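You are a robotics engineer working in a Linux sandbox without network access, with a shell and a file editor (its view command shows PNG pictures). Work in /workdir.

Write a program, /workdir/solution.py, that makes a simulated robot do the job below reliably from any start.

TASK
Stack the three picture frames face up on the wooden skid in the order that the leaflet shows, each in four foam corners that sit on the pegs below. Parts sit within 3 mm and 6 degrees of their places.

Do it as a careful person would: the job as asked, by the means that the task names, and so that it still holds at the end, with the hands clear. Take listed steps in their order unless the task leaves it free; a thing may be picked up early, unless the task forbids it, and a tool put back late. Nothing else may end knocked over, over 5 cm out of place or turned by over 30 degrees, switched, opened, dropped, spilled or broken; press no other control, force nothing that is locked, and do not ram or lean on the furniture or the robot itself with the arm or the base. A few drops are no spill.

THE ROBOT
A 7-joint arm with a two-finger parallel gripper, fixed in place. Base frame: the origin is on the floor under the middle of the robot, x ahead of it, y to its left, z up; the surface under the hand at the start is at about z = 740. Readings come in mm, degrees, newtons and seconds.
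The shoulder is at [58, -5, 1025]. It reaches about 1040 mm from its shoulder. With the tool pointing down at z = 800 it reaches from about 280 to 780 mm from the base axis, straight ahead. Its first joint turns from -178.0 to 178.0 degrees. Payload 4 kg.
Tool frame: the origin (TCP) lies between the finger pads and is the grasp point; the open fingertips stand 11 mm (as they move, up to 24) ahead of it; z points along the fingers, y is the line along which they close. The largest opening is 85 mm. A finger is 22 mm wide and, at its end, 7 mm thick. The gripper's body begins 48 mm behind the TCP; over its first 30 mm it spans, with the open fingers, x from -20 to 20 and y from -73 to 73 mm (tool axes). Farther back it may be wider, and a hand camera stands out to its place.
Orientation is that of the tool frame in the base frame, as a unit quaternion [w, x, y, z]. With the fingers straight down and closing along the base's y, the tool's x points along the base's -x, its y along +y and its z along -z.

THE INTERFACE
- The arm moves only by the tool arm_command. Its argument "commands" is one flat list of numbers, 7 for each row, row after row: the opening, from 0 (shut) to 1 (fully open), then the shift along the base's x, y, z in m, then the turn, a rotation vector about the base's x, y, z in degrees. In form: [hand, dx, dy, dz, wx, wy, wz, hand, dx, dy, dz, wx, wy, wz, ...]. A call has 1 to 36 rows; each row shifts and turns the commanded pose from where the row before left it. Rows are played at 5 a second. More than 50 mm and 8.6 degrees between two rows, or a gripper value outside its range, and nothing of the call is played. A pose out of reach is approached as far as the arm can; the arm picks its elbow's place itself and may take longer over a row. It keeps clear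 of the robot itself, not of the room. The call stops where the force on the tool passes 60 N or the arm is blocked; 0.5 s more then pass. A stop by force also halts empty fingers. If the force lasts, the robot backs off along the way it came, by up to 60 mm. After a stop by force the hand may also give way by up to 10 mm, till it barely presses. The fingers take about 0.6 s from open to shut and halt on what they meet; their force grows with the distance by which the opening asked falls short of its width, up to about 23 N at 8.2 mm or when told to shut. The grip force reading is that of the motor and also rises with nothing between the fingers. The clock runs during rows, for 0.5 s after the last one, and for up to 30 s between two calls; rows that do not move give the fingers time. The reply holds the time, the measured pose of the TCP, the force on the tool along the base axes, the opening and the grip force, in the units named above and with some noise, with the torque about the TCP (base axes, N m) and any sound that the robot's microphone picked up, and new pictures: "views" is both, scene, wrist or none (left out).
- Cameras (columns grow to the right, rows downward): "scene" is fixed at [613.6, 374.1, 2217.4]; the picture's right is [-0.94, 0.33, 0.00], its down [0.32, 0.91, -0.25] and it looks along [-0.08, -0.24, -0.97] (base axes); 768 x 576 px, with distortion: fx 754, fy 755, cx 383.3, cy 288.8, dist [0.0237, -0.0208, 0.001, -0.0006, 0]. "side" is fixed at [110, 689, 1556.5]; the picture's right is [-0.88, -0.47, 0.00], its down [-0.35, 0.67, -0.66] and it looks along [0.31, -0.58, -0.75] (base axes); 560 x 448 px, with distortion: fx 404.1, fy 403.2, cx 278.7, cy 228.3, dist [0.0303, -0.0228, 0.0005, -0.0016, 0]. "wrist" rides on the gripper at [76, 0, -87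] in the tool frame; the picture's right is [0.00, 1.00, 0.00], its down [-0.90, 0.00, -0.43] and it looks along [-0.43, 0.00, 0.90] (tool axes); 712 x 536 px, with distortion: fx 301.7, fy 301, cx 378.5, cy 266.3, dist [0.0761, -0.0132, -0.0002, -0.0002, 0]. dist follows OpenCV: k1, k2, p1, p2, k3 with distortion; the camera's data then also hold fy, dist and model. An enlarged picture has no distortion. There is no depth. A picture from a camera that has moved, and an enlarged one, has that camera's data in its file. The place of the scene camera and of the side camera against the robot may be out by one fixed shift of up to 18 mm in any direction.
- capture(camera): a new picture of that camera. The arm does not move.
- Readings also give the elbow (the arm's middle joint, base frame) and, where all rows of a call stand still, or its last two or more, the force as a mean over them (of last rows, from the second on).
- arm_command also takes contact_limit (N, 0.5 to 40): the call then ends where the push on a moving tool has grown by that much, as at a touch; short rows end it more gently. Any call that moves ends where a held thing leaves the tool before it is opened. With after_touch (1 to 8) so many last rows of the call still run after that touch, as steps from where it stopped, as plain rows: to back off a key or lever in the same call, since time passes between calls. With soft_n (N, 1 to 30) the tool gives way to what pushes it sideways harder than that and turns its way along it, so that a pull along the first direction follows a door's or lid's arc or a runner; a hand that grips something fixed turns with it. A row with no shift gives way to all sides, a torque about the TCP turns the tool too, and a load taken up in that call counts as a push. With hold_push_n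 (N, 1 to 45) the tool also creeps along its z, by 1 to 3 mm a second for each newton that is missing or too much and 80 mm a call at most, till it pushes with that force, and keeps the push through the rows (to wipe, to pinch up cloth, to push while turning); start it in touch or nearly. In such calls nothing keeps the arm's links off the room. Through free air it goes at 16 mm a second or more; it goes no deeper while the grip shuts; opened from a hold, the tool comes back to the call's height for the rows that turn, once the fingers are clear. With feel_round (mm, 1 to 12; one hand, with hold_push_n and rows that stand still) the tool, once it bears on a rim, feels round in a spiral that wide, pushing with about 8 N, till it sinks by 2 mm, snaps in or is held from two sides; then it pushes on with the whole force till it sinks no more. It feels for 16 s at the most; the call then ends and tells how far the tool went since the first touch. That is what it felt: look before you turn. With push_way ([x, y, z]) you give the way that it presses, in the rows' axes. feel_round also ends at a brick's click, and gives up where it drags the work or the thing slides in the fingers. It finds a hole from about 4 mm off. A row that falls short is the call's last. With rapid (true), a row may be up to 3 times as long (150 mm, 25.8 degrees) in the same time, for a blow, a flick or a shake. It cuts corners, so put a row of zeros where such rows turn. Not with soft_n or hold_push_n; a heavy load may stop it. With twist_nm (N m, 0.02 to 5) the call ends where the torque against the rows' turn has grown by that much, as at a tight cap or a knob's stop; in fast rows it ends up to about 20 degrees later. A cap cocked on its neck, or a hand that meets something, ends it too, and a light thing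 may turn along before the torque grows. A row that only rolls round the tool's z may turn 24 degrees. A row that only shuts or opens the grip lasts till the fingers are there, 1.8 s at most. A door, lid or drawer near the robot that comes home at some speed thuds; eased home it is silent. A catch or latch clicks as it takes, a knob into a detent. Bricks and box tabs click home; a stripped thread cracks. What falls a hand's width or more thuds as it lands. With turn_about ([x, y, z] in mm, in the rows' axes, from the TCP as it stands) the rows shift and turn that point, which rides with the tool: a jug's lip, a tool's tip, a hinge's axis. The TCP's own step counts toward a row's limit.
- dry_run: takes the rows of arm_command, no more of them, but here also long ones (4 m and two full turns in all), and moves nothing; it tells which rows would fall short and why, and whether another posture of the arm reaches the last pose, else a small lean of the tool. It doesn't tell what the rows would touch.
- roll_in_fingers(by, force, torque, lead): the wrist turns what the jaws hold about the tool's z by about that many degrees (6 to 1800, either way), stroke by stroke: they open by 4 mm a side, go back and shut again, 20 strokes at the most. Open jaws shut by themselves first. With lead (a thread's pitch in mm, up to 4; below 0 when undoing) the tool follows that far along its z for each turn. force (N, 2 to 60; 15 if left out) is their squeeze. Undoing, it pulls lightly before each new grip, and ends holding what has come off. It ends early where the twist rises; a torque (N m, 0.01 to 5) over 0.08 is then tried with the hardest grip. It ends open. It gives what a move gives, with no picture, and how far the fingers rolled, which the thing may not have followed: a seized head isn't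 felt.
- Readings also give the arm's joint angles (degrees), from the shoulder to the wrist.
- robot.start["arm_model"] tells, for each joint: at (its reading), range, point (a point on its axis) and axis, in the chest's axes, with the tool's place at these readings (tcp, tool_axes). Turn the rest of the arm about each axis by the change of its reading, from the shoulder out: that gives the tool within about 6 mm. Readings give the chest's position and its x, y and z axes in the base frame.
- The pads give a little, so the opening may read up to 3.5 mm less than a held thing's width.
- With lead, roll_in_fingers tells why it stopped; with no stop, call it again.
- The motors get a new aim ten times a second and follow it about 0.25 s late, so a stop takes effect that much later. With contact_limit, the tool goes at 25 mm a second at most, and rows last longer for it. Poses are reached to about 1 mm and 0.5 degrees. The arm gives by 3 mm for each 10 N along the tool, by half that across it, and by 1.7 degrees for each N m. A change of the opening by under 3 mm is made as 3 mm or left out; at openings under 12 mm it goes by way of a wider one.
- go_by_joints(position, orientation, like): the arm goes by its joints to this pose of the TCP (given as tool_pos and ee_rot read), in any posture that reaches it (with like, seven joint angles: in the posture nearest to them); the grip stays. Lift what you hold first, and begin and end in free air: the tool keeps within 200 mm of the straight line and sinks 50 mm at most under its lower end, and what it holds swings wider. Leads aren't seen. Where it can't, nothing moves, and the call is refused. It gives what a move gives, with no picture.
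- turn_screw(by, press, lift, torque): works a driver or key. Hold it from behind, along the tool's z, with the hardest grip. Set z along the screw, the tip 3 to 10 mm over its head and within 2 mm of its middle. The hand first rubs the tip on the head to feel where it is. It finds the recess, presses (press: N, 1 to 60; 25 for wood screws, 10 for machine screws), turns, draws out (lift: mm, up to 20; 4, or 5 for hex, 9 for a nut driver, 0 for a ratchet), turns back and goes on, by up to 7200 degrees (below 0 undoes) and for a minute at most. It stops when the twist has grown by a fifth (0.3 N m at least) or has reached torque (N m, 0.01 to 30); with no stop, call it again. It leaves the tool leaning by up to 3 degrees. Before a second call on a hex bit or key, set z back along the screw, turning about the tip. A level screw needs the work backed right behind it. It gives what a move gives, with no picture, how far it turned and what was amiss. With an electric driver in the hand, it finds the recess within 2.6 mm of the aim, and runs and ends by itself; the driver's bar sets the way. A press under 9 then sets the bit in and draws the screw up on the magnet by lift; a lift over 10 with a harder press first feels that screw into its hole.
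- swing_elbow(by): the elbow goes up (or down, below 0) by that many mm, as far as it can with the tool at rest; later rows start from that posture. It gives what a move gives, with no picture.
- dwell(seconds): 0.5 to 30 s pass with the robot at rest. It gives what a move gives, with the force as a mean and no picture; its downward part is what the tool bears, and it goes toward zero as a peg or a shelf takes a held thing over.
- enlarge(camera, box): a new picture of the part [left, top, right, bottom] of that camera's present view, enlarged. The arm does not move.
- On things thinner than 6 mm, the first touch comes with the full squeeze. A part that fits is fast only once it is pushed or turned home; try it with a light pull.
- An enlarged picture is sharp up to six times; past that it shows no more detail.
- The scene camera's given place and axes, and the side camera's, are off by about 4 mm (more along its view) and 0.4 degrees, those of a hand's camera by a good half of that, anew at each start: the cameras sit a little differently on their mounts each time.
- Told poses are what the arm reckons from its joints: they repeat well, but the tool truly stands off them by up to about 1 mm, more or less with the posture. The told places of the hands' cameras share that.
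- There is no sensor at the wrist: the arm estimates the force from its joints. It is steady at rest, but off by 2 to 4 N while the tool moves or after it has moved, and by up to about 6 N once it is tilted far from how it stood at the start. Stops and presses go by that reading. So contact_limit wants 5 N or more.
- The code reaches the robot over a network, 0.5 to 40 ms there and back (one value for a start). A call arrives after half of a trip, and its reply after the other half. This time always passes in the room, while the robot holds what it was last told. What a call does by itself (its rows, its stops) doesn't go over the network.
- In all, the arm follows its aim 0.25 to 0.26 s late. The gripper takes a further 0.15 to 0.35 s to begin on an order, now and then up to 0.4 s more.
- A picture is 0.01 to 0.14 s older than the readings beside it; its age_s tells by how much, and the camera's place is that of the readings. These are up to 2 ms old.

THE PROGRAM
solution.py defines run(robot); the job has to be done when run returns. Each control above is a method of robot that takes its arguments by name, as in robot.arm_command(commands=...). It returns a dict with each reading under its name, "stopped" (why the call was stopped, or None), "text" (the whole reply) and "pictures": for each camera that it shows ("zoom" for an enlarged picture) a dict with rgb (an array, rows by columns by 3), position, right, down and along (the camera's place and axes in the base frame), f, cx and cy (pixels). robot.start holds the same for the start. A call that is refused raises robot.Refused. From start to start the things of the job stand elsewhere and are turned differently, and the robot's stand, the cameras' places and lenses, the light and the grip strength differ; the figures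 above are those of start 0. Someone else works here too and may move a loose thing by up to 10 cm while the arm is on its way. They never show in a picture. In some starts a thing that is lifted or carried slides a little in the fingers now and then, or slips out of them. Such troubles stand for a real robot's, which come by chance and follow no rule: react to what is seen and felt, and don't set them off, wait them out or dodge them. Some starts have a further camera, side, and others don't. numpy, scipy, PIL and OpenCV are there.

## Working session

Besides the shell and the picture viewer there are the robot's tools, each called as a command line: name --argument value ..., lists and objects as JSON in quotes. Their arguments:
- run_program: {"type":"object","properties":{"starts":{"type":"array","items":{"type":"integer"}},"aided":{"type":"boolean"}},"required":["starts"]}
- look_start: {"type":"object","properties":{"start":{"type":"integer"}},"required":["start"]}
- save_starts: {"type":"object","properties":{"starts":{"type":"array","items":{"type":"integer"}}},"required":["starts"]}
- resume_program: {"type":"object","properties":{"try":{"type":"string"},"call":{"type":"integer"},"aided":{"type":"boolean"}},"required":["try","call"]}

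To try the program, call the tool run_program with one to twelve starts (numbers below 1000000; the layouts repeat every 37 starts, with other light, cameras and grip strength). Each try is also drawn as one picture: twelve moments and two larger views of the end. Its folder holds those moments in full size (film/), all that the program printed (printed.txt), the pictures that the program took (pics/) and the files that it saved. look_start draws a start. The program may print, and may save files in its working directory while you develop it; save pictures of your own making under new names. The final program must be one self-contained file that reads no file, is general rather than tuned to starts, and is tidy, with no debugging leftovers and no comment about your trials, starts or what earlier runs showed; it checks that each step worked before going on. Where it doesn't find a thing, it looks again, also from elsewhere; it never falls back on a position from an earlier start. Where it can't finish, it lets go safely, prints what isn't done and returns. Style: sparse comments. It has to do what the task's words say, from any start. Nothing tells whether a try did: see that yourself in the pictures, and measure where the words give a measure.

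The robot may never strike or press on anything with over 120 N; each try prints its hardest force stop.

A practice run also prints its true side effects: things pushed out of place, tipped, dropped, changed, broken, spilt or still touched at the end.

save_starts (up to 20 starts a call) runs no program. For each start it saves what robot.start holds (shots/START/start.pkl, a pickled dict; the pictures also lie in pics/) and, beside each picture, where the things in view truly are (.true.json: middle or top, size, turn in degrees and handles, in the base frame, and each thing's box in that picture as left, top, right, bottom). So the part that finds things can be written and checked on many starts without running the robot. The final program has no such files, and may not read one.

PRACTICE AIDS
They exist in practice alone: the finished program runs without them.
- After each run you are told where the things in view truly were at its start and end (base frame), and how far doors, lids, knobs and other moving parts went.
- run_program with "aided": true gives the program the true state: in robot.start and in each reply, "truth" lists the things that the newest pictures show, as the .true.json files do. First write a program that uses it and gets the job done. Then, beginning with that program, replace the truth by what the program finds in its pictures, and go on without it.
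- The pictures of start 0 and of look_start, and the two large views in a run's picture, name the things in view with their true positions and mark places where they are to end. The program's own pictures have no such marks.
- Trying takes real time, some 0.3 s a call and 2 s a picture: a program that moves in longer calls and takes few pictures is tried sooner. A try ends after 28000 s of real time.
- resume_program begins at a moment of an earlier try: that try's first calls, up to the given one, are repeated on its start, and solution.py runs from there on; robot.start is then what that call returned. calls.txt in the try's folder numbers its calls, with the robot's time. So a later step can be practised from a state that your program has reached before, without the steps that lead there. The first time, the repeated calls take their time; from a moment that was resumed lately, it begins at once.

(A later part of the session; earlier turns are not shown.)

```bash
cd /workdir && cat src/a_geom.py src/b_parts.py src/c_view.py
```

```text
"""Stacks three picture frames in foam corners on a skid, in the order of the leaflet.

Lengths are in mm, angles in degrees, poses are 4x4 matrices in the base frame.
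"""
import collections
import contextlib
import functools
import itertools

import cv2
import numpy as np
from scipy.linalg import block_diag
from scipy.spatial import ConvexHull
from scipy.spatial.transform import Rotation

UP = np.array([0.0, 0.0, 1.0])


# ---------------------------------------------------------------- geometry

def rot(axis, angle):
    c, s = np.cos(np.radians(angle)), np.sin(np.radians(angle))
    i, j = {"x": (1, 2), "y": (2, 0), "z": (0, 1)}[axis]
    R = np.eye(3)
    R[i, i], R[i, j], R[j, i], R[j, j] = c, -s, s, c
    return R


def from_rotvec(vector):
    return Rotation.from_rotvec(vector, degrees=True).as_matrix()


def to_rotvec(R):
    return Rotation.from_matrix(R).as_rotvec(degrees=True)


def pose(R=None, p=(0, 0, 0)):
    T = np.eye(4)
    if R is not None:
        T[:3, :3] = R
    T[:3, 3] = p
    return T


def inverse(T):
    return np.linalg.inv(T)


def apply(T, points):
    return np.asarray(points, float) @ T[:3, :3].T + T[:3, 3]


def shifted(T, by):
    return pose(T[:3, :3], T[:3, 3] + by)


def nudged(T, step):
    """T shifted by step[:3] and turned about its origin by step[3:], in base axes."""
    return pose(from_rotvec(step[3:]) @ T[:3, :3], T[:3, 3] + step[:3])


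def difference(A, B):
    """The step that nudges A into B."""
    return np.r_[B[:3, 3] - A[:3, 3], to_rotvec(B[:3, :3] @ A[:3, :3].T)]


def norm(v):
    return np.linalg.norm(v, axis=-1)


def unit(v):
    return v / np.maximum(norm(v), 1e-9)[..., None]


def tilt_of(T):
    return np.degrees(np.arccos(np.clip(T[2, 2], -1, 1)))


def lean_of(T):
    """How far a tool leans from pointing straight down."""
    return 180 - tilt_of(T)


def heading(v):
    return np.degrees(np.arctan2(v[1], v[0]))


def wrapped(angle):
    return (angle + 180) % 360 - 180


def box(xs, ys, zs):
    return np.array(list(itertools.product(xs, ys, zs)), float)


def ring(x, y, z):
    return [(-x, -y, z), (x, -y, z), (x, y, z), (-x, y, z), (-x, -y, z)]


class Shape:
    """Convex solids, sample points along their edges, and the extra berth that the hand gives them."""

    def __init__(self, spacing=3.0, berth=0.0):
        self.spacing, self.berth = spacing, berth
        self.solids, self.hulls, self.balls = [], [], []
        self.vertices = np.zeros((0, 3))
        self.points = np.zeros((0, 3))
        self.tangents = np.zeros((0, 3))
        self.weights = np.zeros(0)

    def add_solid(self, vertices):
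        self.solids.append(np.unique(ConvexHull(vertices).equations.round(6), axis=0))
        self.hulls.append(vertices)
        self.balls.append((vertices.mean(axis=0), norm(vertices - vertices.mean(axis=0)).max()))
        self.vertices = np.vstack([self.vertices, vertices])

    def add_samples(self, points, tangents, weight):
        self.points = np.vstack([self.points, points])
        self.tangents = np.vstack([self.tangents, np.broadcast_to(tangents, points.shape)])
        self.weights = np.r_[self.weights, np.broadcast_to(weight, len(points))]

    def add_edges(self, chain, weight=1.0):
        chain = np.array(chain, float)
        for a, b in zip(chain, chain[1:]):
            count = max(1, int(norm(b - a) / self.spacing))
            along = (np.arange(count)[:, None] + 0.75) / (count + 0.5)
            self.add_samples(a + along * (b - a), unit(b - a), weight)

    def add_circle(self, centre, radius, weight):
        angles = np.arange(12) * np.pi / 6
        spokes = np.c_[np.cos(angles), np.sin(angles), 0 * angles]
        self.add_samples(spokes * radius + centre, np.cross(UP, spokes), weight)
        return spokes * radius + centre

    def add_peg(self, x, y, z):
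        foot = self.add_circle((x, y, z), PEG_RADIUS, 0.3)
        tip = self.add_circle((x, y, z + PEG_HEIGHT), PEG_TIP_RADIUS, 0.6)
        self.add_solid(np.vstack([foot, foot + UP * PEG_SHANK, tip]))

    def add_shape(self, other, T, with_edges):
        back = inverse(T)
        self.solids += [planes @ back for planes in other.solids]
        self.hulls += [apply(T, hull) for hull in other.hulls]
        self.balls += [(apply(T, centre), radius) for centre, radius in other.balls]
        self.vertices = np.vstack([self.vertices, apply(T, other.vertices)])
        if with_edges:
            self.add_samples(apply(T, other.points), other.tangents @ T[:3, :3].T, other.weights)

    def middle(self):
        return (self.vertices.min(axis=0) + self.vertices.max(axis=0)) / 2

    def radius(self):
        return norm(self.vertices - self.middle).max()

    def hides(self, points, eye):
        """Which points are hidden from the eye; both are in the shape's own frame."""
        hidden = np.zeros(len(points), bool)
        rays = unit(points - eye)
        for planes, (centre, radius) in zip(self.solids, self.balls):
            near = ~hidden & ((rays @ (centre - eye)) ** 2 > norm(centre - eye) ** 2 - radius ** 2)
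            if near.any():
                start = points[near] @ planes[:, :3].T + planes[:, 3] + 0.05
                slope = (eye - points[near]) @ planes[:, :3].T + 1e-9
                enters = np.where(slope < 0, -start / slope, 0).max(axis=1).clip(min=0)
                leaves = np.where(slope > 0, -start / slope, 1).min(axis=1).clip(max=1)
                hidden[near] = enters < leaves
        return hidden

    def distance(self, points):
        """A lower bound of each point's distance from the shape, negative inside."""
        return np.min([(points @ s[:, :3].T + s[:, 3]).max(axis=1) for s in self.solids], axis=0)


# ---------------------------------------------------------------- the parts

TABLE, BOARD = 740.0, 6.0
PEG_RADIUS, PEG_TIP_RADIUS, PEG_SHANK, PEG_HEIGHT = 3.9, 2.6, 3.0, 7.1
CORNER_WIDTH, CORNER_HEIGHT, CORNER_FLOOR = 48.0, 31.0, 14.0
CORNER_PEGS = [(-16.5, 11.0), (11.0, -16.5)]
BAR_WIDTH = 22.0
SKID_HEIGHT = 27.0
LEAFLET_LEAN = 60.0
LEAFLET_STEPS = [(134, 244), (0, 156), (-136, 69)]
COLOURS = ("black", "red", "gold")
PARTS = [*COLOURS, *["corner"] * 12]


def title(name):
    return f"{name} frame" if name in COLOURS else name


def corner_shape():
    """Origin under the middle; the walls stand along -x and -y."""
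    shape = Shape(2.5)
    h, top, floor = CORNER_WIDTH / 2, CORNER_HEIGHT, CORNER_FLOOR
    wall, rim, bevel = -9.2, -11.3, 25.7
    shape.add_solid(box((-h, h), (-h, h), (0, floor)))
    section = [(-h, 0), (wall, 0), (wall, bevel), (rim, top), (-h, top)]
    for order, peg in zip(([0, 1, 2], [1, 0, 2]), CORNER_PEGS):
        shape.add_solid(np.array([(x, y, z) for x, z in section for y in (-h, h)])[:, order])
        for weight, chain in (
                (1.0, [(-h, -h, top), (-h, h, top), (rim, h, top), (wall, h, bevel), (wall, h, floor), (h, h, floor)]),
                (1.0, [(-h, h, 0), (-h, h, top)]),
                (0.8, [(-h, -h, 0), (-h, h, 0), (h, h, 0)]),
                (0.3, [(rim, rim, top), (rim, h, top)]),
                (0.2, [(wall, wall, floor), (wall, h, floor)])):
            shape.add_edges(np.array(chain)[:, order], weight)
        shape.add_peg(*peg, top)
        shape.add_circle((*peg, 0), 4.4, 0.8)
    shape.add_edges([(-h, -h, 0), (-h, -h, top)])
    shape.add_edges([(h, h, 0), (h, h, floor)])
    return shape


def frame_shape():
    """Origin under the middle, face up, the long bars along x."""
    shape = Shape(5.0)
    for section in ([(0, 0), (0, 15), (1, 16), (7, 16), (9, 14), (9, 0)],
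                    [(8, 0), (8, 14), (BAR_WIDTH, 10.5), (BAR_WIDTH, 0)]):
        for k in range(4):
            shape.add_solid(np.array([ring(80 - d, 60 - d, z)[k + j] for d, z in section for j in (0, 1)]))
    for inset, z, weight in ((0, 0, 0.6), (0, 15, 1.0), (1, 16, 0.3), (7, 16, 0.6), (9, 14, 0.6),
                             (17, 12, 0.4), (BAR_WIDTH, 11, 1.0), (BAR_WIDTH, 0, 0.3)):
        shape.add_edges(ring(80 - inset, 60 - inset, z), weight)
    return shape


def corner_slots(level):
    """The four corner poses of a level, in the skid's frame."""
    return [pose(rot("z", 90 * k), point) for k, point in enumerate(ring(71.8, 51.8, level * CORNER_HEIGHT)[:4])]


def frame_slot(level):
    return pose(p=(0, 0, level * CORNER_HEIGHT + CORNER_FLOOR))


def skid_shape():
    """Origin in the middle of the deck."""
    shape = Shape(4.0)
    shape.add_solid(box((-105, 105), (-85, 85), (-SKID_HEIGHT, 0)))
    shape.add_edges(ring(105, 85, 0))
    for slot, peg in itertools.product(corner_slots(0), CORNER_PEGS):
        shape.add_peg(*apply(slot, (*peg, 0)))
    return shape


def on_sheet(right, up):
    """Leaflet frame: origin in the middle of its foot, x away from the reader, y to the reader's left."""
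    right, up = np.broadcast_arrays(right, up)
    return np.stack([up, -right, 0 * up], axis=-1) @ rot("y", -LEAFLET_LEAN).T


def leaflet_shape():
    shape = Shape(10.0, berth=9.0)
    sheet = on_sheet([-212, 212, 212, -212, -212], [0, 0, 303, 303, 0])
    shape.add_solid(np.vstack([sheet, box([300], (-212, 212), [0])]))
    shape.add_edges(sheet)
    return shape


def column_shape():
    """The robot's own base."""
    shape = Shape()
    shape.add_solid(np.array([rot("z", angle) @ (65, 0, z) for angle in range(0, 360, 45) for z in (-300, 70)]))
    return shape


CORNER, FRAME, SKID, LEAFLET, COLUMN = corner_shape(), frame_shape(), skid_shape(), leaflet_shape(), column_shape()

# Points inside the parts, at which their colours are read.
CORES = {CORNER: np.vstack([box(*[(-18, -9, 0, 9, 18)] * 2, [7]), box([-18], (-18, -6, 6, 18), (16, 25)),
                            box((-6, 6, 18), [-18], (16, 25))]),
         FRAME: np.vstack([np.linspace(a, b, 20) for inset in (5, 9, 13, 17)
                           for a, b in itertools.pairwise(ring(80 - inset, 60 - inset, 15 - inset / 4))])}

# The sides on which a part can lie, each with the number of turns that bring it upright.
RESTS = {CORNER: [((0, 0, -1), 0), ((-1, 0, 0), 1), ((0, -1, 0), 1), ((1, 0, 0), 1), ((0, 1, 0), 1),
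                  ((-0.16, -0.16, 0.97), 2), ((0.37, 0.37, 0.85), 2)],
         FRAME: [((0, 0, -1), 0)]}


def finger_reach(opening):
    """How far the fingertips stand ahead of the TCP."""
    return float(np.interp(opening, [0, 14, 30, 48, 62, 85], [24.2, 24.2, 23.2, 21.3, 18.0, 10.6]))


@functools.lru_cache(maxsize=None)
def hand_shape(opening):
    """The hand in the tool frame; its samples are points to test for clearance."""
    shape = Shape()
    gap, tip = opening / 2, finger_reach(opening)
    knuckle = 58 + 0.18 * opening
    sections = [(11, gap, gap + 7.5, tip), (11, gap, gap + 13, tip - 19), (14, gap, gap + 22, tip - 38),
                (20, gap * 0.7, knuckle, -52), (20, 0, knuckle, -85)]
    solids = [box((-20, 20), (-40, 40), (-85, -48)), box((-38, 38), (-43, 43), (-140, -78)),
              box((-65, -35), (-25, 25), (-135, -68)), box((30, 85), (-47, 47), (-180, -135))]
    for side, pair in itertools.product((-1, 1), zip(sections, sections[1:])):
        solids.append(np.vstack([box((-x, x), (side * near, side * far), [z]) for x, near, far, z in pair]))
    for solid in solids:
        shape.add_solid(solid)
    camera = box((60, 105), (-18, 18), (-125, -80))
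    for solid in [*solids, camera]:
        shape.add_samples(filled_box(solid), UP, 1.0)
    for z in np.linspace(-350, -135, 8):
        shape.add_circle((0, 0, z), 52, 1.0)
    return shape


def filled_box(vertices):
    """A lattice over a solid that is given by its eight vertices in binary order."""
    count = 5 if np.ptp(vertices, axis=0).max() > 60 else 4
    shares = np.linspace(0, 1, count)
    blend = np.c_[1 - shares, shares]
    lattice = np.einsum("ai,bj,ck,ijkd->abcd", blend, blend, blend, vertices.reshape(2, 2, 2, 3))
    outer = np.ones((count,) * 3, bool)
    outer[1:-1, 1:-1, 1:-1] = False
    return lattice[outer]


# ---------------------------------------------------------------- pictures

NARROWING = np.array([0.6, 0.5, 0.4, 0.3, 0.25, 0.2])


def told_camera(picture):
    axes = np.array([picture["right"], picture["down"], picture["along"]], float).T
    return pose(Rotation.from_matrix(axes).as_matrix(), picture["position"])


class View:
    """A picture with its camera; blockers are (shape, pose) pairs that stand in the way."""

    def __init__(self, picture, camera, blockers=()):
        self.rgb = np.ascontiguousarray(picture["rgb"], np.uint8)
        self.height, self.width = self.rgb.shape[:2]
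        self.focal = np.array([picture["f"], picture.get("fy") or picture["f"]], float)
        self.centre = np.array([picture["cx"], picture["cy"]], float)
        self.dist = np.array(picture["dist"], float) if "dist" in picture else np.zeros(5)
        self.camera = camera
        self.blockers = list(blockers)
        r, g, b = cv2.split(np.log(self.rgb.astype(np.float32) + 20))
        self.tones = cv2.merge([(r + g + b) / 3, r - g, 0.7 * (b - g)])

    @property
    def eye(self):
        return self.camera[:3, 3]

    def project(self, points):
        local = (points - self.eye) @ self.camera[:3, :3]
        depth = np.maximum(local[..., 2], 1e-3)
        x, y = (local[..., 0] / depth).clip(-9, 9), (local[..., 1] / depth).clip(-9, 9)
        if self.dist.any():
            k1, k2, p1, p2, k3 = self.dist
            r2 = np.minimum(x * x + y * y, 3.0)
            gain = 1 + r2 * (k1 + r2 * (k2 + r2 * k3))
            x, y = (x * gain + 2 * p1 * x * y + p2 * (r2 + 2 * x * x),
                    y * gain + p1 * (r2 + 2 * y * y) + 2 * p2 * x * y)
        return np.stack([x, y], axis=-1) * self.focal + self.centre

    def contains(self, pixels, border=3):
        u, v = pixels[..., 0], pixels[..., 1]
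        return (u > border) & (v > border) & (u < self.width - 1 - border) & (v < self.height - 1 - border)

    def sees(self, points, others=()):
        seen = self.contains(self.project(points))
        for shape, T in [*self.blockers, *others]:
            back = inverse(T)
            seen[seen] = ~shape.hides(apply(back, points[seen]), apply(back, self.eye))
        return seen

    def pixel_size(self, point):
        return max((point - self.eye) @ self.camera[:3, 2], 30.0) / self.focal[0]

    def sample(self, image, points):
        pixels = self.project(points).astype(np.float32)
        values = cv2.remap(image, pixels.reshape(len(pixels), -1, 2), None, cv2.INTER_LINEAR,
                           borderMode=cv2.BORDER_REPLICATE)
        return values.reshape(points.shape[:-1] + image.shape[2:])


class EdgeMatch:
    """The picture edges that lie within reach of a posed shape's visible edge samples."""

    def __init__(self, view, shape, T, reach, others=()):
        points = apply(T, shape.points)
        tangents = shape.tangents @ T[:3, :3].T
        across = np.cross(unit(points - view.eye), tangents)
        keep = view.sees(points, [(shape, T), *others]) & (norm(across) > 0.3)
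        self.view, self.local, self.weights = view, shape.points[keep], shape.weights[keep]
        self.share = self.weights.sum() / shape.weights.sum()
        self.pixel = view.pixel_size(points[keep].mean(axis=0) if keep.any() else T[:3, 3])
        self.planes, self.strength = np.zeros((0, 1, 3)), np.zeros((0, 1))
        if keep.any():
            self.scan(points[keep], tangents[keep], unit(across[keep]), reach)

    def scan(self, points, tangents, across, reach):
        step = max(0.6 * self.pixel, reach / 25)
        half = max(int(reach / step) + 4, 16)
        offsets = np.arange(-half, half + 1) * step
        smear = np.linspace(-1, 1, 5) * max(0.5, 1.5 * self.pixel)
        grid = (points[:, None, None] + offsets[:, None, None] * across[:, None, None]
                + smear[:, None] * tangents[:, None, None])
        profile = self.view.sample(self.view.tones, grid).mean(axis=2)
        slope = norm(profile[:, 4:] + 2 * profile[:, 3:-1] - 2 * profile[:, 1:-3] - profile[:, :-4]) / 3
        before, here, after = slope[:, :-2], slope[:, 1:-1], slope[:, 2:]
        grain = 2 * np.percentile(slope, 30, axis=1, keepdims=True) + 0.004
        peaks = (here >= before) & (here > after) & (np.abs(offsets[3:-3]) <= reach + step)
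        height = np.where(peaks, here - grain, 0).clip(min=0)
        fraction = (before - after) / np.minimum(2 * (before - 2 * here + after), -1e-9)
        best = np.argsort(-height, axis=1)[:, :4]
        found = np.take_along_axis(offsets[3:-3] + step * fraction.clip(-1, 1), best, axis=1)
        height = np.take_along_axis(height, best, axis=1)
        self.strength = height / (height + 0.04)
        rays = points[:, None] + found[..., None] * across[:, None] - self.view.eye
        self.planes = unit(np.cross(rays, tangents[:, None])) @ self.view.camera[:3, :3]

    def pair(self, T, spread):
        """For each sample: its place, its edge's sight plane, the miss and the trust in it."""
        points = apply(T, self.local)
        planes = self.planes @ self.view.camera[:3, :3].T
        misses = np.einsum("nkj,nj->nk", planes, points - self.view.eye)
        trust = self.strength * np.exp(-0.5 * (misses / max(spread, 0.6 * self.pixel)) ** 2)
        pick = np.arange(len(points)), trust.argmax(axis=1)
        return points, planes[pick], misses[pick], trust[pick]

    def support(self, T):
        trust = self.pair(T, 0.5)[3]
        return float(trust @ self.weights / (self.weights.sum() + 3))


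def pose_slopes(points, planes, T):
    return np.c_[planes, np.radians(np.cross(points - T[:3, 3], planes))]


def squashed(T, along, share):
    return T @ pose(np.eye(3) - share * np.outer(along, along))


Fit = collections.namedtuple("Fit", "shape T support share")


def refine(view, shape, T, reaches, slack, others=(), axes=np.eye(3), soft=np.zeros(3)):
    """Pulls a pose onto the picture's edges.

    slack is how far it may be off along and about the axes; the shape may be squashed along soft.
    """
    prior, squash = T, 0.0
    to_axes = block_diag(axes.T, axes.T, 1)
    stiffness = to_axes.T @ np.diag(1 / np.square([*slack, 0.04])) @ to_axes
    for reach in reaches:
        match = EdgeMatch(view, shape, squashed(T, soft, squash), reach, others)
        for spread in NARROWING * reach:
            points, planes, misses, trust = match.pair(squashed(T, soft, squash), spread)
            J = np.c_[pose_slopes(points, planes, T), -(planes @ T[:3, :3] @ soft) * (match.local @ soft)]
            weighted = J.T * trust * match.weights / (2 * max(spread, 0.6 * match.pixel)) ** 2
            step = np.linalg.solve(weighted @ J + stiffness,
                                   stiffness @ [*difference(T, prior), -squash] - weighted @ misses)
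            T, squash = nudged(T, step[:6]), squash + step[6]
    return Fit(shape, T, match.support(squashed(T, soft, squash)), match.share)
```

```bash
cd /workdir && cat src/d_find.py src/e_reach.py
```

```text
# ---------------------------------------------------------------- finding things

def level_grid(centre, cells, cell):
    steps = np.arange(-cells, cells + 1) * cell
    x, y = np.meshgrid(steps + centre[0], steps + centre[1], indexing="ij")
    return np.stack([x, y, 0 * x], axis=-1)


class EdgePlan:
    """A picture's edges, laid onto level planes round a centre, by height and direction."""

    BINS = 12

    def __init__(self, view, centre, cells, cell):
        self.view, self.cell = view, cell
        self.grid = level_grid(centre, cells, cell)
        self.tones = cv2.GaussianBlur(view.tones, (0, 0), max(0.5, 0.35 * cell / view.pixel_size(centre)))
        self.fields, self.responses = {}, {}

    def field(self, height):
        if height not in self.fields:
            plan = self.view.sample(self.tones, self.grid + UP * height)
            slope = cv2.Sobel(plan, -1, 0, 1, scale=0.25) + 1j * cv2.Sobel(plan, -1, 1, 0, scale=0.25)
            doubled = (slope * slope).sum(axis=2)
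            self.fields[height] = doubled / (np.abs(doubled) + 0.05 ** 2)
        return self.fields[height]

    def response(self, height, direction):
        if (height, direction) not in self.responses:
            aligned = -(self.field(height) * np.exp(-2j * np.pi * direction / self.BINS)).real
            self.responses[height, direction] = (aligned * np.abs(aligned)).astype(np.float32)
        return self.responses[height, direction]


def collides(shape, T, others):
    """Whether a good share of a part would lie inside one of the others."""
    return any(norm(apply(T, shape.middle) - apply(place, other.middle)) < shape.radius + other.radius
               and np.mean(other.distance(apply(inverse(place) @ T, CORES[shape])) < 0) > 0.2
               for other, place in others)


def search(view, shape, guesses, span, cell, count, is_possible=lambda T: True):
    """The best poses among the guesses, each shifted over the table by up to span, with their scores."""
    middles = np.array([apply(T, shape.middle) for T in guesses])
    centre = middles.mean(axis=0)
    inner, margin = int(span / cell), int((1.2 * shape.radius + np.abs(middles - centre)[:, :2].max()) / cell) + 2
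    plan = EdgePlan(view, centre, inner + margin, cell)
    size = 2 * inner + 1
    some = np.arange(0, len(shape.points), 1 if len(guesses) < 100 else len(shape.points) // 170)
    found = []
    for T in guesses:
        keep = some[~shape.hides(shape.points[some], apply(inverse(T), view.eye))]
        points, tangents = apply(T, shape.points[keep]), shape.tangents[keep] @ T[:3, :3].T
        rays = (points - view.eye) / (points - view.eye)[:, 2:]
        heights = np.round(points[:, 2] / cell / 1.5) * cell * 1.5
        points += rays * (heights - points[:, 2])[:, None]
        tangents -= rays * tangents[:, 2:]
        directions = np.round(np.arctan2(tangents[:, 1], tangents[:, 0]) / np.pi * plan.BINS) % plan.BINS
        places = (np.round((points - centre)[:, :2] / cell).astype(int) + margin).clip(0, 2 * margin)
        score = np.zeros((size, size), np.float32)
        for (i, j), height, direction, weight in zip(places, heights, directions, shape.weights[keep]):
            score += plan.response(height, direction)[i:i + size, j:j + size] * float(weight)
        score /= shape.weights[keep].sum()
        peaks = np.argwhere(score >= cv2.dilate(score, np.ones((9, 9))))
        for i, j in peaks[np.argsort(-score[tuple(peaks.T)])[:count]]:
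            found.append((score[i, j], shifted(T, [(i - inner) * cell, (j - inner) * cell, 0])))
    found.sort(key=lambda item: -item[0])
    best = []
    for score, T in found:
        steps = (difference(T, other) for _, other in best)
        if all(norm(step[:3]) > 4 * cell or norm(step[3:]) > 20 for step in steps) and is_possible(T):
            best.append((score, T))
        if len(best) == count:
            break
    return best or found[:1]


def turned(T, angles, about=(0, 0, 0)):
    """T turned about the vertical through one of its points, once for each angle."""
    pivot = apply(T, about)
    return [pose(rot("z", angle), pivot) @ shifted(T, -pivot) for angle in angles]


def chroma(rgb):
    logs = np.log(np.asarray(rgb, np.float32) + 8)
    return logs[..., 0] - logs[..., 1], logs[..., 2] - logs[..., 1]


def pale_spots(view, centre, span, height):
    """Places of pale patches as wide as a corner, those that stand out most first."""
    cell = 4.0
    grid = level_grid(centre, int(span / cell), cell) + UP * height
    pale = np.log(view.rgb.min(axis=2).astype(np.float32) + 20)
    plan = view.sample(pale, grid)
    contrast = cv2.GaussianBlur(plan, (0, 0), 13 / cell) - cv2.GaussianBlur(plan, (0, 0), 26 / cell)
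    spots = grid[(contrast >= cv2.dilate(contrast, np.ones((9, 9)))) & (contrast > 0.06)]
    inner = level_grid((0, 0), 3, cell).reshape(-1, 3)
    outer = np.array([rot("z", angle) @ (45, 0, 0) for angle in range(0, 360, 10)])

    def relief(spot):
        rim = spot + outer[view.sees(spot + outer)]
        if len(rim) < len(outer) / 3:
            return 0
        return np.percentile(view.sample(pale, spot + inner), 70) - np.percentile(view.sample(pale, rim), 60)

    return sorted((spot for spot in spots[view.sees(spots)] if relief(spot) > 0.14), key=relief, reverse=True)


def nearest_rest(shape, T):
    """How far a part leans from lying on a side, and the turns that would bring it upright from that side."""
    return min((np.degrees(np.arccos(np.clip(-T[2, :3] @ unit(np.array(down, float)), -1, 1))), turns)
               for down, turns in RESTS[shape])


def merit(fit):
    """Ranks fits; those that lie on a side are likelier than those that lean."""
    by_chance = 0.4 if fit.shape is CORNER else 0.2
    return fit.share * (fit.support - by_chance + 0.08 * (nearest_rest(fit.shape, fit.T)[0] < 4))


def jolted(view, shape, T):
    """Poses a little way off, from which a fit that has caught the wrong edges may do better."""
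    centred = T @ pose(p=shape.middle)
    x, y, sight = T[:3, 0], T[:3, 1], unit(view.eye - centred[:3, 3])
    steps = block_diag([4 * x, 4 * y, 10 * sight], [9 * x, 9 * y])
    return [nudged(centred, step) @ pose(p=-shape.middle) for step in (*steps, *-steps)]


def is_convincing(fit, least):
    """Less support will do for a frame in full view, which has many edges."""
    return fit.support > (0.38 if fit.shape is FRAME and fit.share > 0.55 else least)


def fits_near(view, shape, guesses, span, cell, others, count=3):
    """Poses near the guesses that suit the picture, the best first."""
    def is_possible(T):
        return (shape is FRAME or foam_share(view, apply(T, CORES[shape])) > 0.6) and not collides(shape, T, others)

    reaches, slack = (2.5 * cell, 1.5 * cell, 1.5), (15, 15, 15, 12, 12, 12)
    fits = [refine(view, shape, T, reaches, slack, others)
            for _, T in search(view, shape, guesses, span, cell, count, is_possible)]
    for _ in range(2):
        best = max(fits, key=merit)
        fits += [refine(view, shape, T, reaches, slack, others) for T in jolted(view, shape, best.T)]
        if best.support > 0.7:
            break
    return sorted([fit for fit in fits if is_possible(fit.T)] or fits, key=merit, reverse=True)


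def resting(shape, down, place):
    """The shape's pose with its middle over a place and its side that faces down on that level."""
    R = Rotation.align_vectors([-UP], [unit(np.array(down, float))])[0].as_matrix()
    return pose(R, [*(place - R @ shape.middle)[:2], place[2] - (shape.vertices @ R[2]).min()])


def directions(count, widest):
    """Evenly spread directions up to an angle from straight down."""
    k = np.arange(count) + 0.5
    z, angle = (1 - np.cos(np.radians(widest))) * k / count - 1, k * np.pi * (3 - np.sqrt(5))
    return np.c_[np.sqrt(1 - z * z) * np.cos(angle), np.sqrt(1 - z * z) * np.sin(angle), z]


def tumbled_fits(view, shape, places, span, others):
    """Like fits_near, for a part that lies on any of its sides or leans on something."""
    cell, step, slants = (2.0, 12, directions(110, 180)) if shape is CORNER else (3.0, 4, directions(30, 60))
    fits = []
    for downs, angles in (([down for down, _ in RESTS[shape]], range(0, 360, 4)), (slants, range(0, 360, step))):
        guesses = [T for place, down in itertools.product(places, downs)
                   for T in turned(resting(shape, down, place), angles, shape.middle)]
        fits += fits_near(view, shape, guesses, span, cell, others, 8)
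    return sorted(fits, key=merit, reverse=True)


def is_foam(pixels):
    red, blue = chroma(pixels)
    return (np.abs(red) < 0.14) & (np.abs(blue) < 0.2) & (pixels.min(axis=-1) > 70)


def foam_share(view, points):
    return is_foam(view.sample(view.rgb, points)).mean()


def foam_patches(view, skid, parts):
    """Points in line with foam on or round the skid that none of the parts explains, the widest patch first."""
    mask = np.zeros((view.height, view.width), np.uint8)
    hulls = [(apply(T, hull), shape is not CORNER) for shape, T in parts for hull in shape.hulls]
    hulls.append((apply(skid, box((-140, 140), (-120, 120), [0])), True))
    for hull, is_dark in sorted(hulls, key=lambda item: item[0][:, 2].max()):
        cv2.fillConvexPoly(mask, cv2.convexHull(view.project(hull).astype(np.int32)), int(is_dark))
    pale = view.rgb.min(axis=2)
    mask &= is_foam(view.rgb) & (pale > 0.8 * np.percentile(pale, 99))
    grid = level_grid(skid[:, 3], 100, 2.0) + UP * (skid[2, 3] + CORNER_HEIGHT)
    plan = view.sample(mask.astype(np.float32), grid) * view.contains(view.project(grid))
    cover = cv2.GaussianBlur(cv2.morphologyEx(plan, cv2.MORPH_OPEN, np.ones((3, 3))), (0, 0), 6)
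    peaks = (cover >= cv2.dilate(cover, np.ones((35, 35)))) & (cover > 0.35)
    return grid[peaks][np.argsort(-cover[peaks])]


def colour_name(red, blue):
    return "red" if red > 0.35 else "gold" if blue < -0.18 else "black"


def name_by_colour(view, shape, T, others):
    points = apply(T, CORES[shape])
    points = points[view.sees(points, others)]
    if len(points) < len(CORES[shape]) / 5:
        return None
    if shape is CORNER:
        return "corner" if foam_share(view, points) > 0.45 else None
    red, blue = chroma(view.sample(view.rgb, points))
    return colour_name(np.median(red), np.percentile(blue, 25))


def step_patch(T, right, up):
    """Points on the leaflet that cover the frame which a step adds."""
    return apply(T, on_sheet(*np.mgrid[right - 36:right + 36:0.7, up - 12:up + 12:0.7])).reshape(-1, 3)


def ink_colour(view, points):
    if view.sees(points).mean() < 0.95:
        return None
    pixels = view.sample(view.rgb, points).astype(float)
    pixels = pixels[np.argsort(pixels.min(axis=1))]
    ink, paper = pixels[:len(pixels) // 10].mean(axis=0), pixels[-len(pixels) // 4:].mean(axis=0)
    return colour_name(*chroma(220 * ink / paper)) if ink.min() < 0.75 * paper.min() else None


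def levelled(skid):
    return pose(rot("z", heading(skid[:, 0])), [*skid[:2, 3], TABLE + SKID_HEIGHT])


def fit_mount(views, tools, mount, skid):
    """The camera's pose on the hand, and the skid's, from views of the skid from several sides."""
    told, level = mount, levelled(skid)
    stiffness = np.diag(1 / np.square([30, 30, 0.3, 0.05, 0.05, 10, 3, 3, 3, 0.3, 0.3, 0.3]))
    cameras = [inverse(tool @ mount) @ view.camera for tool, view in zip(tools, views)]
    for reach in (10, 6, 3, 1.5):
        matches = [EdgeMatch(view, SKID, skid, reach) for view in views]
        for spread in NARROWING * reach:
            normal, pull = stiffness.copy(), stiffness @ np.r_[difference(skid, level), difference(mount, told)]
            for match, tool in zip(matches, tools):
                points, planes, misses, trust = match.pair(skid, spread)
                J = np.c_[pose_slopes(points, planes, skid),
                          -pose_slopes(points, planes, tool @ mount) @ np.kron(np.eye(2), tool[:3, :3])]
                weighted = J.T * trust * match.weights / (2 * max(spread, 0.8)) ** 2
                normal, pull = normal + weighted @ J, pull - weighted @ misses
            step = np.linalg.solve(normal, pull)
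            skid, mount = nudged(skid, step[:6]), nudged(mount, step[6:])
            for view, tool, camera in zip(views, tools, cameras):
                view.camera = tool @ mount @ camera
    return mount, skid, min(match.support(skid) for match in matches)


# ---------------------------------------------------------------- reach and clearance

SHOULDER = np.array([60.0, 0.0, 1025.0])
UPPER_ARM, FOREARM, HAND_LENGTH = 420.8, 314.5, 309.5
JOINT_LOW = np.array([-150, -120, -1, 14, -125, 10, -160])
JOINT_HIGH = np.array([150, 120, 1, 143, 125, 110, 160])
WIDE_OPEN = 85.0


def joints_for(T):
    """Joint angles with the elbow straight up, or None where the pose is out of easy reach."""
    wrist = T[:3, 3] - HAND_LENGTH * T[:3, 2] - SHOULDER
    cosine = (wrist @ wrist - UPPER_ARM ** 2 - FOREARM ** 2) / (2 * UPPER_ARM * FOREARM)
    if abs(cosine) > 1:
        return None
    elbow = np.degrees(np.arccos(cosine))
    bend = heading([UPPER_ARM + FOREARM * cosine, FOREARM * np.sqrt(1 - cosine ** 2)])
    base, shoulder = heading(wrist), heading([wrist[2], norm(wrist[:2])]) - bend
    M = (rot("z", base) @ rot("y", shoulder + elbow)).T @ T[:3, :3] @ rot("z", 180)
    joints = np.array([base, shoulder, 0, elbow, -heading(M[:, 2]), tilt_of(M), -heading([-M[2, 0], M[2, 1]])])
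    return joints if np.all((joints > JOINT_LOW) & (joints < JOINT_HIGH)) else None


def strain(T):
    """A cost that grows as a pose nears the joints' limits."""
    joints = joints_for(T)
    if joints is None:
        return np.inf
    room = np.minimum(joints - JOINT_LOW, JOINT_HIGH - joints)[3:]
    return float(np.square((1 - room / [12, 40, 15, 50]).clip(min=0)).sum())


def forearm_points(T):
    base, shoulder = joints_for(T)[:2]
    elbow = SHOULDER + rot("z", base) @ rot("y", shoulder) @ UP * UPPER_ARM
    return np.linspace(elbow, T[:3, 3] - HAND_LENGTH * T[:3, 2], 10)


def clearance(points, obstacles, horizon=70.0):
    """The least distance of the points from the obstacles, up to the horizon."""
    least = horizon
    for shape, T in obstacles:
        near = points[norm(points - apply(T, shape.middle)) < shape.radius + horizon]
        near = near[near[:, 2] < apply(T, shape.vertices)[:, 2].max() + horizon]
        if len(near):
            least = min(least, shape.distance(apply(inverse(T), near)).min() - shape.berth)
    return least


def to_polar(T):
    """Azimuth, radius, height, roll and lean of a tool pose, about the arm's first axis."""
    offset = T[:3, 3] - SHOULDER
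    R = rot("z", -heading(offset)) @ T[:3, :3]
    lean = unit(np.cross(-UP, R[:, 2])) * lean_of(T)
    return np.r_[heading(offset), norm(offset[:2]), T[2, 3], heading(from_rotvec(-lean) @ R[:, 0]), lean[:2]]


def from_polar(polar):
    azimuth, radius, height, roll, *lean = polar
    R = from_rotvec([*lean, 0]) @ rot("z", roll) @ rot("x", 180)
    return pose(rot("z", azimuth), SHOULDER * [1, 1, 0]) @ pose(R, [radius, 0, height])


def polar_path(stops):
    path = []
    for a, b in zip(stops, stops[1:]):
        sweep = np.radians(b[0] - a[0]) * max(a[1], b[1])
        turn = abs(b[0] - a[0] + b[3] - a[3]) + norm(b[4:] - a[4:])
        count = int(np.ceil(max(norm([sweep, *(b - a)[1:3]]) / 30, turn / 7, abs(b[3] - a[3]) / 8)))
        path += [from_polar(polar) for polar in np.linspace(a, b, count + 1)[1:]]
    return path


def raised(polar, level):
    """The pose lifted to a level, and drawn in as far as that takes."""
    high = polar.copy()
    high[2] = max(polar[2], level)
    while high[2] > polar[2] and high[1] > 550 and strain(from_polar(high)) > 2:
        high[1] -= 15
    return high


def routes(start, goal):
    """Paths that rise, swing round the arm's base and come down; the low ones first."""
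    a, b = to_polar(start), to_polar(goal)
    for level in np.arange(min(a[2], b[2]), 1200, 30.0):
        high_a, high_b = raised(a, level), raised(b, level)
        yield polar_path([a, high_a, high_b, b])
        for radius in (480, 380):
            near_a, near_b = high_a.copy(), high_b.copy()
            near_a[1], near_b[1] = min(a[1], radius + 4 * norm(a[4:])), min(b[1], radius + 4 * norm(b[4:]))
            yield polar_path([a, high_a, near_a, near_b, high_b, b])
        middle = (high_a + high_b) / 2
        middle[1], middle[4:] = 500, 0
        yield polar_path([a, high_a, middle, high_b, b])


def backed(T, by):
    return T @ pose(p=(0, 0, -by))


def way_out(tool):
    """Poses from a grasp to free air: back along the fingers, then up."""
    return [tool, backed(tool, 30), shifted(backed(tool, 30), 40 * UP)]


Grasp = collections.namedtuple("Grasp", "tool width opening grip soft cost")


def grasps_at(point, closing, width, gaps, cost, soft=False):
    """Tool poses in a part's frame that close on a point, from every side. Foam gets a light grip."""
    closing = np.array(closing, float)
    for side, angle, gap in itertools.product((1, -1), range(-180, 180, 5), gaps):
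        y, z = side * closing, from_rotvec(closing * angle) @ -UP
        tool = backed(pose(np.c_[np.cross(y, z), y, z], point), finger_reach(width) - 11)
        yield Grasp(tool, width, width + gap, width - (3 if soft else 8), closing * soft, cost + (gaps[0] - gap) / 6)


def corner_grasps():
    grasps = []
    for order in ([0, 1, 2], [1, 0, 2]):
        for point, closing, width, cost in (((-14, 0, 18), (0, 1, 0), CORNER_WIDTH, 0),
                                            ((-6, 0, 18), (0, 1, 0), CORNER_WIDTH, 1),
                                            ((0, 0, 9), (0, 1, 0), CORNER_WIDTH, 3),
                                            ((-14, 0, 5), (0, 1, 0), CORNER_WIDTH, 4),
                                            ((-14, 0, 26), (0, 1, 0), CORNER_WIDTH, 5),
                                            ((13, 0, 7), (0, 1, 0), CORNER_WIDTH, 7),
                                            ((-16.6, 9, 28), (1, 0, 0), 15.0, 6),
                                            ((-16.6, 12, 32), (1, 0, 0), 15.0, 9)):
            grasps += grasps_at(np.array(point)[order], np.array(closing)[order], width, (16, 8), cost, soft=True)
    return grasps


def frame_grasps():
    grasps = []
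    for side, height in itertools.product((1, -1), (14.5, 18.5)):
        for along in (0, -22, 22, -42, 42):
            grasps += grasps_at((along, side * 49, height), (0, 1, 0), BAR_WIDTH, (20, 10),
                                abs(along) / 10 + (height - 14.5) / 2)
        grasps += grasps_at((side * 69, 0, height), (1, 0, 0), BAR_WIDTH, (20, 10), 3 + (height - 14.5) / 2)
    return grasps


GRASPS = {CORNER: corner_grasps(), FRAME: frame_grasps()}
```

```bash
cd /workdir && cat src/f_arm.py && sed -n 1,230p src/g_bench.py
```

```text
# ---------------------------------------------------------------- the robot

class Trouble(Exception):
    """A step did not work."""


class NoWay(Trouble):
    """The hand cannot get to a pose."""


class DeadEnd(Trouble):
    """A thing that is needed is not to be had; trying again seldom helps."""


class Arm:
    """The robot's controls, in poses and views."""

    def __init__(self, robot):
        self.robot = robot
        self.note(robot.start)
        self.asked = WIDE_OPEN
        self.lens = robot.start["pictures"].get("wrist") or robot.capture(camera="wrist")["pictures"]["wrist"]
        self.told_mount = inverse(self.tool) @ told_camera(self.lens)
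        self.mount = self.told_mount

    def note(self, reply):
        self.tool = pose(Rotation.from_quat(np.roll(reply["ee_rot"], -1)).as_matrix(), reply["tool_pos"])
        self.opening, self.grip_force = reply["opening"], reply["grip_force"]
        self.joints = np.array(reply["joint angles"])
        return reply["stopped"]

    def call(self, control, **arguments):
        try:
            return getattr(self.robot, control)(**arguments)
        except self.robot.Refused as refusal:
            raise Trouble(f"{control} was refused ({refusal})") from refusal

    def play(self, steps, **options):
        rows = [[self.asked / WIDE_OPEN, *step[:3] / 1000, *step[3:]] for step in steps]
        for first in range(0, len(rows), 36):
            commands = [float(value) for row in rows[first:first + 36] for value in row]
            if stopped := self.note(self.call("arm_command", commands=commands, **options)):
                return stopped
        return None

    def follow(self, path, pace=35.0, **options):
        """Moves through the poses; returns why it was stopped, if it was."""
        steps = []
        for a, b in zip([self.tool, *path], path):
            step = difference(a, b)
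            count = int(max(norm(step[:3]) / pace, norm(step[3:]) / 8)) + 1
            steps += [step / count] * count
        return self.play(steps + [np.zeros(6)], **options)

    def settle(self, goal, within=0.55):
        """Works off what a move has left over."""
        for _ in range(2):
            step = difference(self.tool, goal)
            if norm(step[:2]) < within and abs(step[2]) < 1.5 and norm(step[3:]) < 0.6:
                return
            self.follow([goal])

    def set_opening(self, opening):
        if opening != self.asked:
            self.asked = opening
            self.play([np.zeros(6)] * 4)

    def is_gripping(self):
        return self.opening > self.asked + 1.3 or self.grip_force > 2.5

    def go_by_joints(self, goal):
        """Goes to the goal with the elbow up, where the arm can."""
        joints = joints_for(goal)
        orientation = np.roll(Rotation.from_matrix(goal[:3, :3]).as_quat(), 1)
        if joints is not None:
            with contextlib.suppress(Trouble):
                self.note(self.call("go_by_joints", position=goal[:3, 3].tolist(), orientation=orientation.tolist(),
                                    like=joints.tolist()))

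    def is_at(self, goal):
        step = difference(self.tool, goal)
        return norm(step[:3]) < 5 and norm(step[3:]) < 3

    def view_of(self, picture):
        camera = self.tool @ self.mount @ inverse(self.tool @ self.told_mount) @ told_camera(picture)
        return View(picture, camera, [(hand_shape(round(self.opening)), self.tool)])

    def look(self):
        return self.view_of(self.call("capture", camera="wrist")["pictures"]["wrist"])

    def zoom(self, points):
        """An enlarged view round the points."""
        wide = View(self.lens, self.tool @ self.mount)
        pixels, size = wide.project(points), np.array([wide.width, wide.height])
        low, high = pixels.min(axis=0).clip(0, size), pixels.max(axis=0).clip(0, size)
        half = size / 2 * np.clip(((high - low + 24) / size).max(), 0.2, 1)
        middle = ((low + high) / 2).clip(half, size - half)
        bounds = [int(value) for value in (*(middle - half), *(middle + half))]
        return self.view_of(self.call("enlarge", camera="wrist", box=bounds)["pictures"]["zoom"])

    def viewpoint(self, target, eye, side):
        """The tool pose that shows the target clear of the fingers, with the camera on the given side."""
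        sight = unit(target - eye)
        across = unit(np.cross(sight, rot("z", side)[:, 0]))
        R = np.c_[np.cross(across, sight), across, sight] @ rot("y", 10)
        return pose(R, eye - R @ self.mount[:3, 3])


# ---------------------------------------------------------------- the table and what is on it

class Thing:
    """While there is doubt about a thing, it counts as missing, but the hand still keeps clear of it."""

    def __init__(self, shape, T, name, doubt=0, seen_from=None):
        self.shape, self.T, self.name, self.doubt, self.seen_from = shape, T, name, doubt, seen_from
        self.tried_grips = []

    @property
    def centre(self):
        return apply(self.T, self.shape.middle)

    @property
    def bounds(self):
        return apply(self.T, self.shape.vertices)

    @property
    def posed(self):
        return self.shape, self.T


def bearing(point):
    return heading(point[:2] - SHOULDER[:2])


def at_bearing(azimuth, radius, height):
    return SHOULDER * [1, 1, 0] + rot("z", azimuth) @ [radius, 0, height]


def within_reach(point):
    return 170 < norm((point - SHOULDER)[:2]) < 1000


def padded(points, by):
    return (points[:, None] + box((-by, by), (-by, by), [0])).reshape(-1, 3)


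def eyes_over(point, height, offsets):
    """Camera places over a point, shifted outward and to the left as seen from the robot."""
    return [[*point[:2], height] + rot("z", bearing(point)) @ [*offset, 0] for offset in offsets]


def in_line(eye, point, heights):
    """Where the line of sight to a point reaches these heights."""
    return eye + np.outer(np.subtract(heights, eye[2]), (point - eye) / (point - eye)[2])


def agree(shape, A, B):
    return np.abs(shape.distance(apply(inverse(A) @ B, shape.points))).max() < 9


def gap_between(shape, A, B):
    return norm(apply(A, shape.vertices) - apply(B, shape.vertices)).max()


def sits_at(shape, T, seat):
    return norm((T - seat)[:2, 3]) < 2.5 and gap_between(shape, T, seat) < 4.5


class Bench:
    """Knows where the things are and moves the hand among them."""

    def __init__(self, arm):
        self.arm = arm
        self.loose, self.placed, self.ground = [], [], []
        self.stack = self.leaflet = None
        self.held = self.in_hand = self.grasp = None
        self.searches = 0

    def obstacles(self, *without):
        things = [thing for thing in (*self.loose, self.stack, self.leaflet) if thing and thing not in without]
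        return [thing.posed for thing in things] + [(COLUMN, pose(p=SHOULDER))]

    def doubtful(self):
        return [thing for thing in self.loose if thing.doubt]

    def screens(self, *without):
        """What may hide a thing from the camera."""
        held = [(self.held.shape, self.arm.tool @ self.in_hand)] if self.held else []
        return self.obstacles(*without, *self.doubtful()) + held

    def named(self, name):
        return [thing for thing in self.loose if thing.name == name]

    def missing(self):
        things = (*self.loose, *self.placed, self.stack, self.held)
        known = [thing.name for thing in things if thing and not thing.doubt]
        return collections.Counter(["skid", *PARTS]) - collections.Counter(known)

    def set_placed(self, parts):
        """The parts' poses are in the skid's frame. Pictures of the stack are matched with its top parts."""
        self.placed = parts
        self.stack.shape = Shape()
        self.stack.shape.add_shape(SKID, pose(), True)
        for part in parts:
            self.stack.shape.add_shape(*part.posed, part.T[2, 3] >= parts[-1].T[2, 3] - CORNER_HEIGHT)

    def add_to_stack(self, part, slot):
        self.loose.remove(part)
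        self.set_placed([*self.placed, Thing(part.shape, slot, part.name)])

    def loosen(self, parts):
        """These placed parts and all that are above them count as loose again."""
        lowest = min(part.T[2, 3] for part in parts)
        freed = [part for part in self.placed if part in parts or part.T[2, 3] > lowest]
        self.loose += [Thing(part.shape, self.stack.T @ part.T, part.name, part.doubt) for part in freed]
        self.set_placed([part for part in self.placed if part not in freed])

    def off_ground(self, points):
        """How far points lie outside the area over which the things stood at first."""
        hull = ConvexHull(self.ground).equations
        return (points[..., :2] @ hull[:, :2].T + hull[:, 2]).max(axis=-1)

    def is_on_stack(self, thing):
        x, y, z = apply(inverse(self.stack.T) @ thing.T, thing.shape.points).T
        return bool(np.any((np.abs(x) < 98) & (np.abs(y) < 78) & (z > 0)))

    def room(self, tool, points, obstacles):
        if joints_for(tool) is None:
            return -np.inf
        return min(clearance(apply(tool, points), obstacles), clearance(forearm_points(tool), obstacles) - 50)

    def load_points(self):
        points = hand_shape(round(self.arm.opening)).points
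        return np.vstack([points, apply(self.in_hand, self.held.shape.points[::3])]) if self.held else points

    def route(self, goal):
        points, obstacles = self.load_points(), self.obstacles()
        ends = [(tool, clearance(apply(tool, points), obstacles) - 1.5) for tool in (self.arm.tool, goal)]
        lowest = min(TABLE + 55, *(apply(tool, points)[:, 2].min() - 3 for tool, _ in ends))

        def is_safe(tool):
            margin = min(15, *(room + 0.1 * max(0, norm((tool - end)[:2, 3]) - 30) for end, room in ends))
            return apply(tool, points)[:, 2].min() >= lowest and self.room(tool, points, obstacles) >= margin

        for path in routes(self.arm.tool, goal):
            if all(joints_for(tool) is not None for tool in path[1:]) and all(map(is_safe, path[1:])):
                return path
        raise NoWay("there is no clear way")

    def move(self, path, **options):
        stopped = self.arm.follow(path, **options)
        self.check_hold()
        return stopped

    def check_hold(self):
        if self.held and not self.arm.is_gripping():
            part, self.held = self.held, None
            raise Trouble(f"the {title(part.name)} slipped out of the fingers")

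    def rise(self, by):
        self.move([from_polar(raised(to_polar(self.arm.tool), self.arm.tool[2, 3] + by))])

    def travel(self, goal):
        for _ in range(3):
            if self.move(self.route(goal)):
                raise Trouble("the arm was stopped on its way")
            self.mind_elbow(not self.arm.is_at(goal))
            if self.arm.is_at(goal):
                return
        raise NoWay("the arm did not arrive")

    def mind_elbow(self, stuck):
        """Brings an elbow that has drifted aside back up; the hand dips meanwhile."""
        drift = abs(self.arm.joints[2])
        if stuck or drift > 22:
            dip = min(8 + 0.012 * drift ** 2, 65)
            spare = min(self.room(self.arm.tool, self.load_points(), self.obstacles()),
                        apply(self.arm.tool, self.load_points())[:, 2].min() - TABLE - BOARD)
            if spare < dip and (stuck or drift > 45):
                self.rise(dip)
            elif spare < dip:
                return
            self.arm.go_by_joints(self.arm.tool)
            self.check_hold()

    def look_from(self, target, eyes, rolls=(90, -90, 45, -45, 0, 130, -130)):
        """Goes to the first viewpoint that can be reached."""
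        for eye, roll in itertools.product(eyes, rolls):
            tool = self.arm.viewpoint(target, eye, bearing(eye) + roll)
            if self.room(tool, self.load_points(), self.obstacles()) > 15:
                with contextlib.suppress(NoWay):
                    self.travel(tool)
                    return True
        return False


class Lookout(Bench):
    """Finds and measures the things with the hand's camera."""

    def is_gone(self, view, thing):
        others = self.screens(thing, *self.loose) if thing is self.stack else self.screens(thing)
        return (unit(view.eye - thing.centre)[2] > 0.55
                and view.sees(padded(thing.centre[None], 0.5 * thing.shape.radius), others).all()
                and search(view, thing.shape, [thing.T], 10, 2.0, 1)[0][0] < 0.22)

    def scan(self, thorough=False):
        """Brings the list of things up to date from where the camera is."""
        view = self.arm.look()
        self.loose = [thing for thing in self.loose if not self.is_gone(view, thing)]
        span = min(view.eye[2] - TABLE, 420)
        if not self.stack:
            self.find_skid(view, span)
        elif self.is_gone(view, self.stack):
            self.measure_stack(view)
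        for thing in self.doubtful():
            if view.sees(padded(thing.centre[None], 0.4 * thing.shape.radius), self.screens(self.stack)).all():
                self.locate(thing)
        self.find_frames(view, span)
        spots = [spot for spot in pale_spots(view, view.eye, 1.3 * span, TABLE + 23)
                 if self.is_unexplained(view, spot) and not self.find_corner(view, spot)]
        if thorough:
            self.find_tumbled(view, spots)

    def admit(self, view, fit, doubt):
        """Lists a part if its colour and its place agree; it takes over from doubtful ones there."""
        shape = fit.shape
        name = name_by_colour(view, shape, fit.T, self.screens())
        if not name or fit.share < 0.25 or apply(fit.T, shape.vertices)[:, 2].min() < TABLE - 12:
            return False
        former = [thing for thing in self.named(name)
                  if shape is FRAME or thing.doubt and collides(shape, fit.T, [thing.posed])]
        if not (shape is CORNER or former or name in self.missing()) or collides(shape, fit.T, self.screens(*former)):
            return False
        if any(agree(shape, thing.T, fit.T) and not np.array_equal(thing.seen_from, self.arm.tool) for thing in former):
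            doubt = 0
        self.loose = [thing for thing in self.loose if thing not in former]
        self.loose.append(Thing(shape, fit.T, name, doubt, self.arm.tool))
        return True
```

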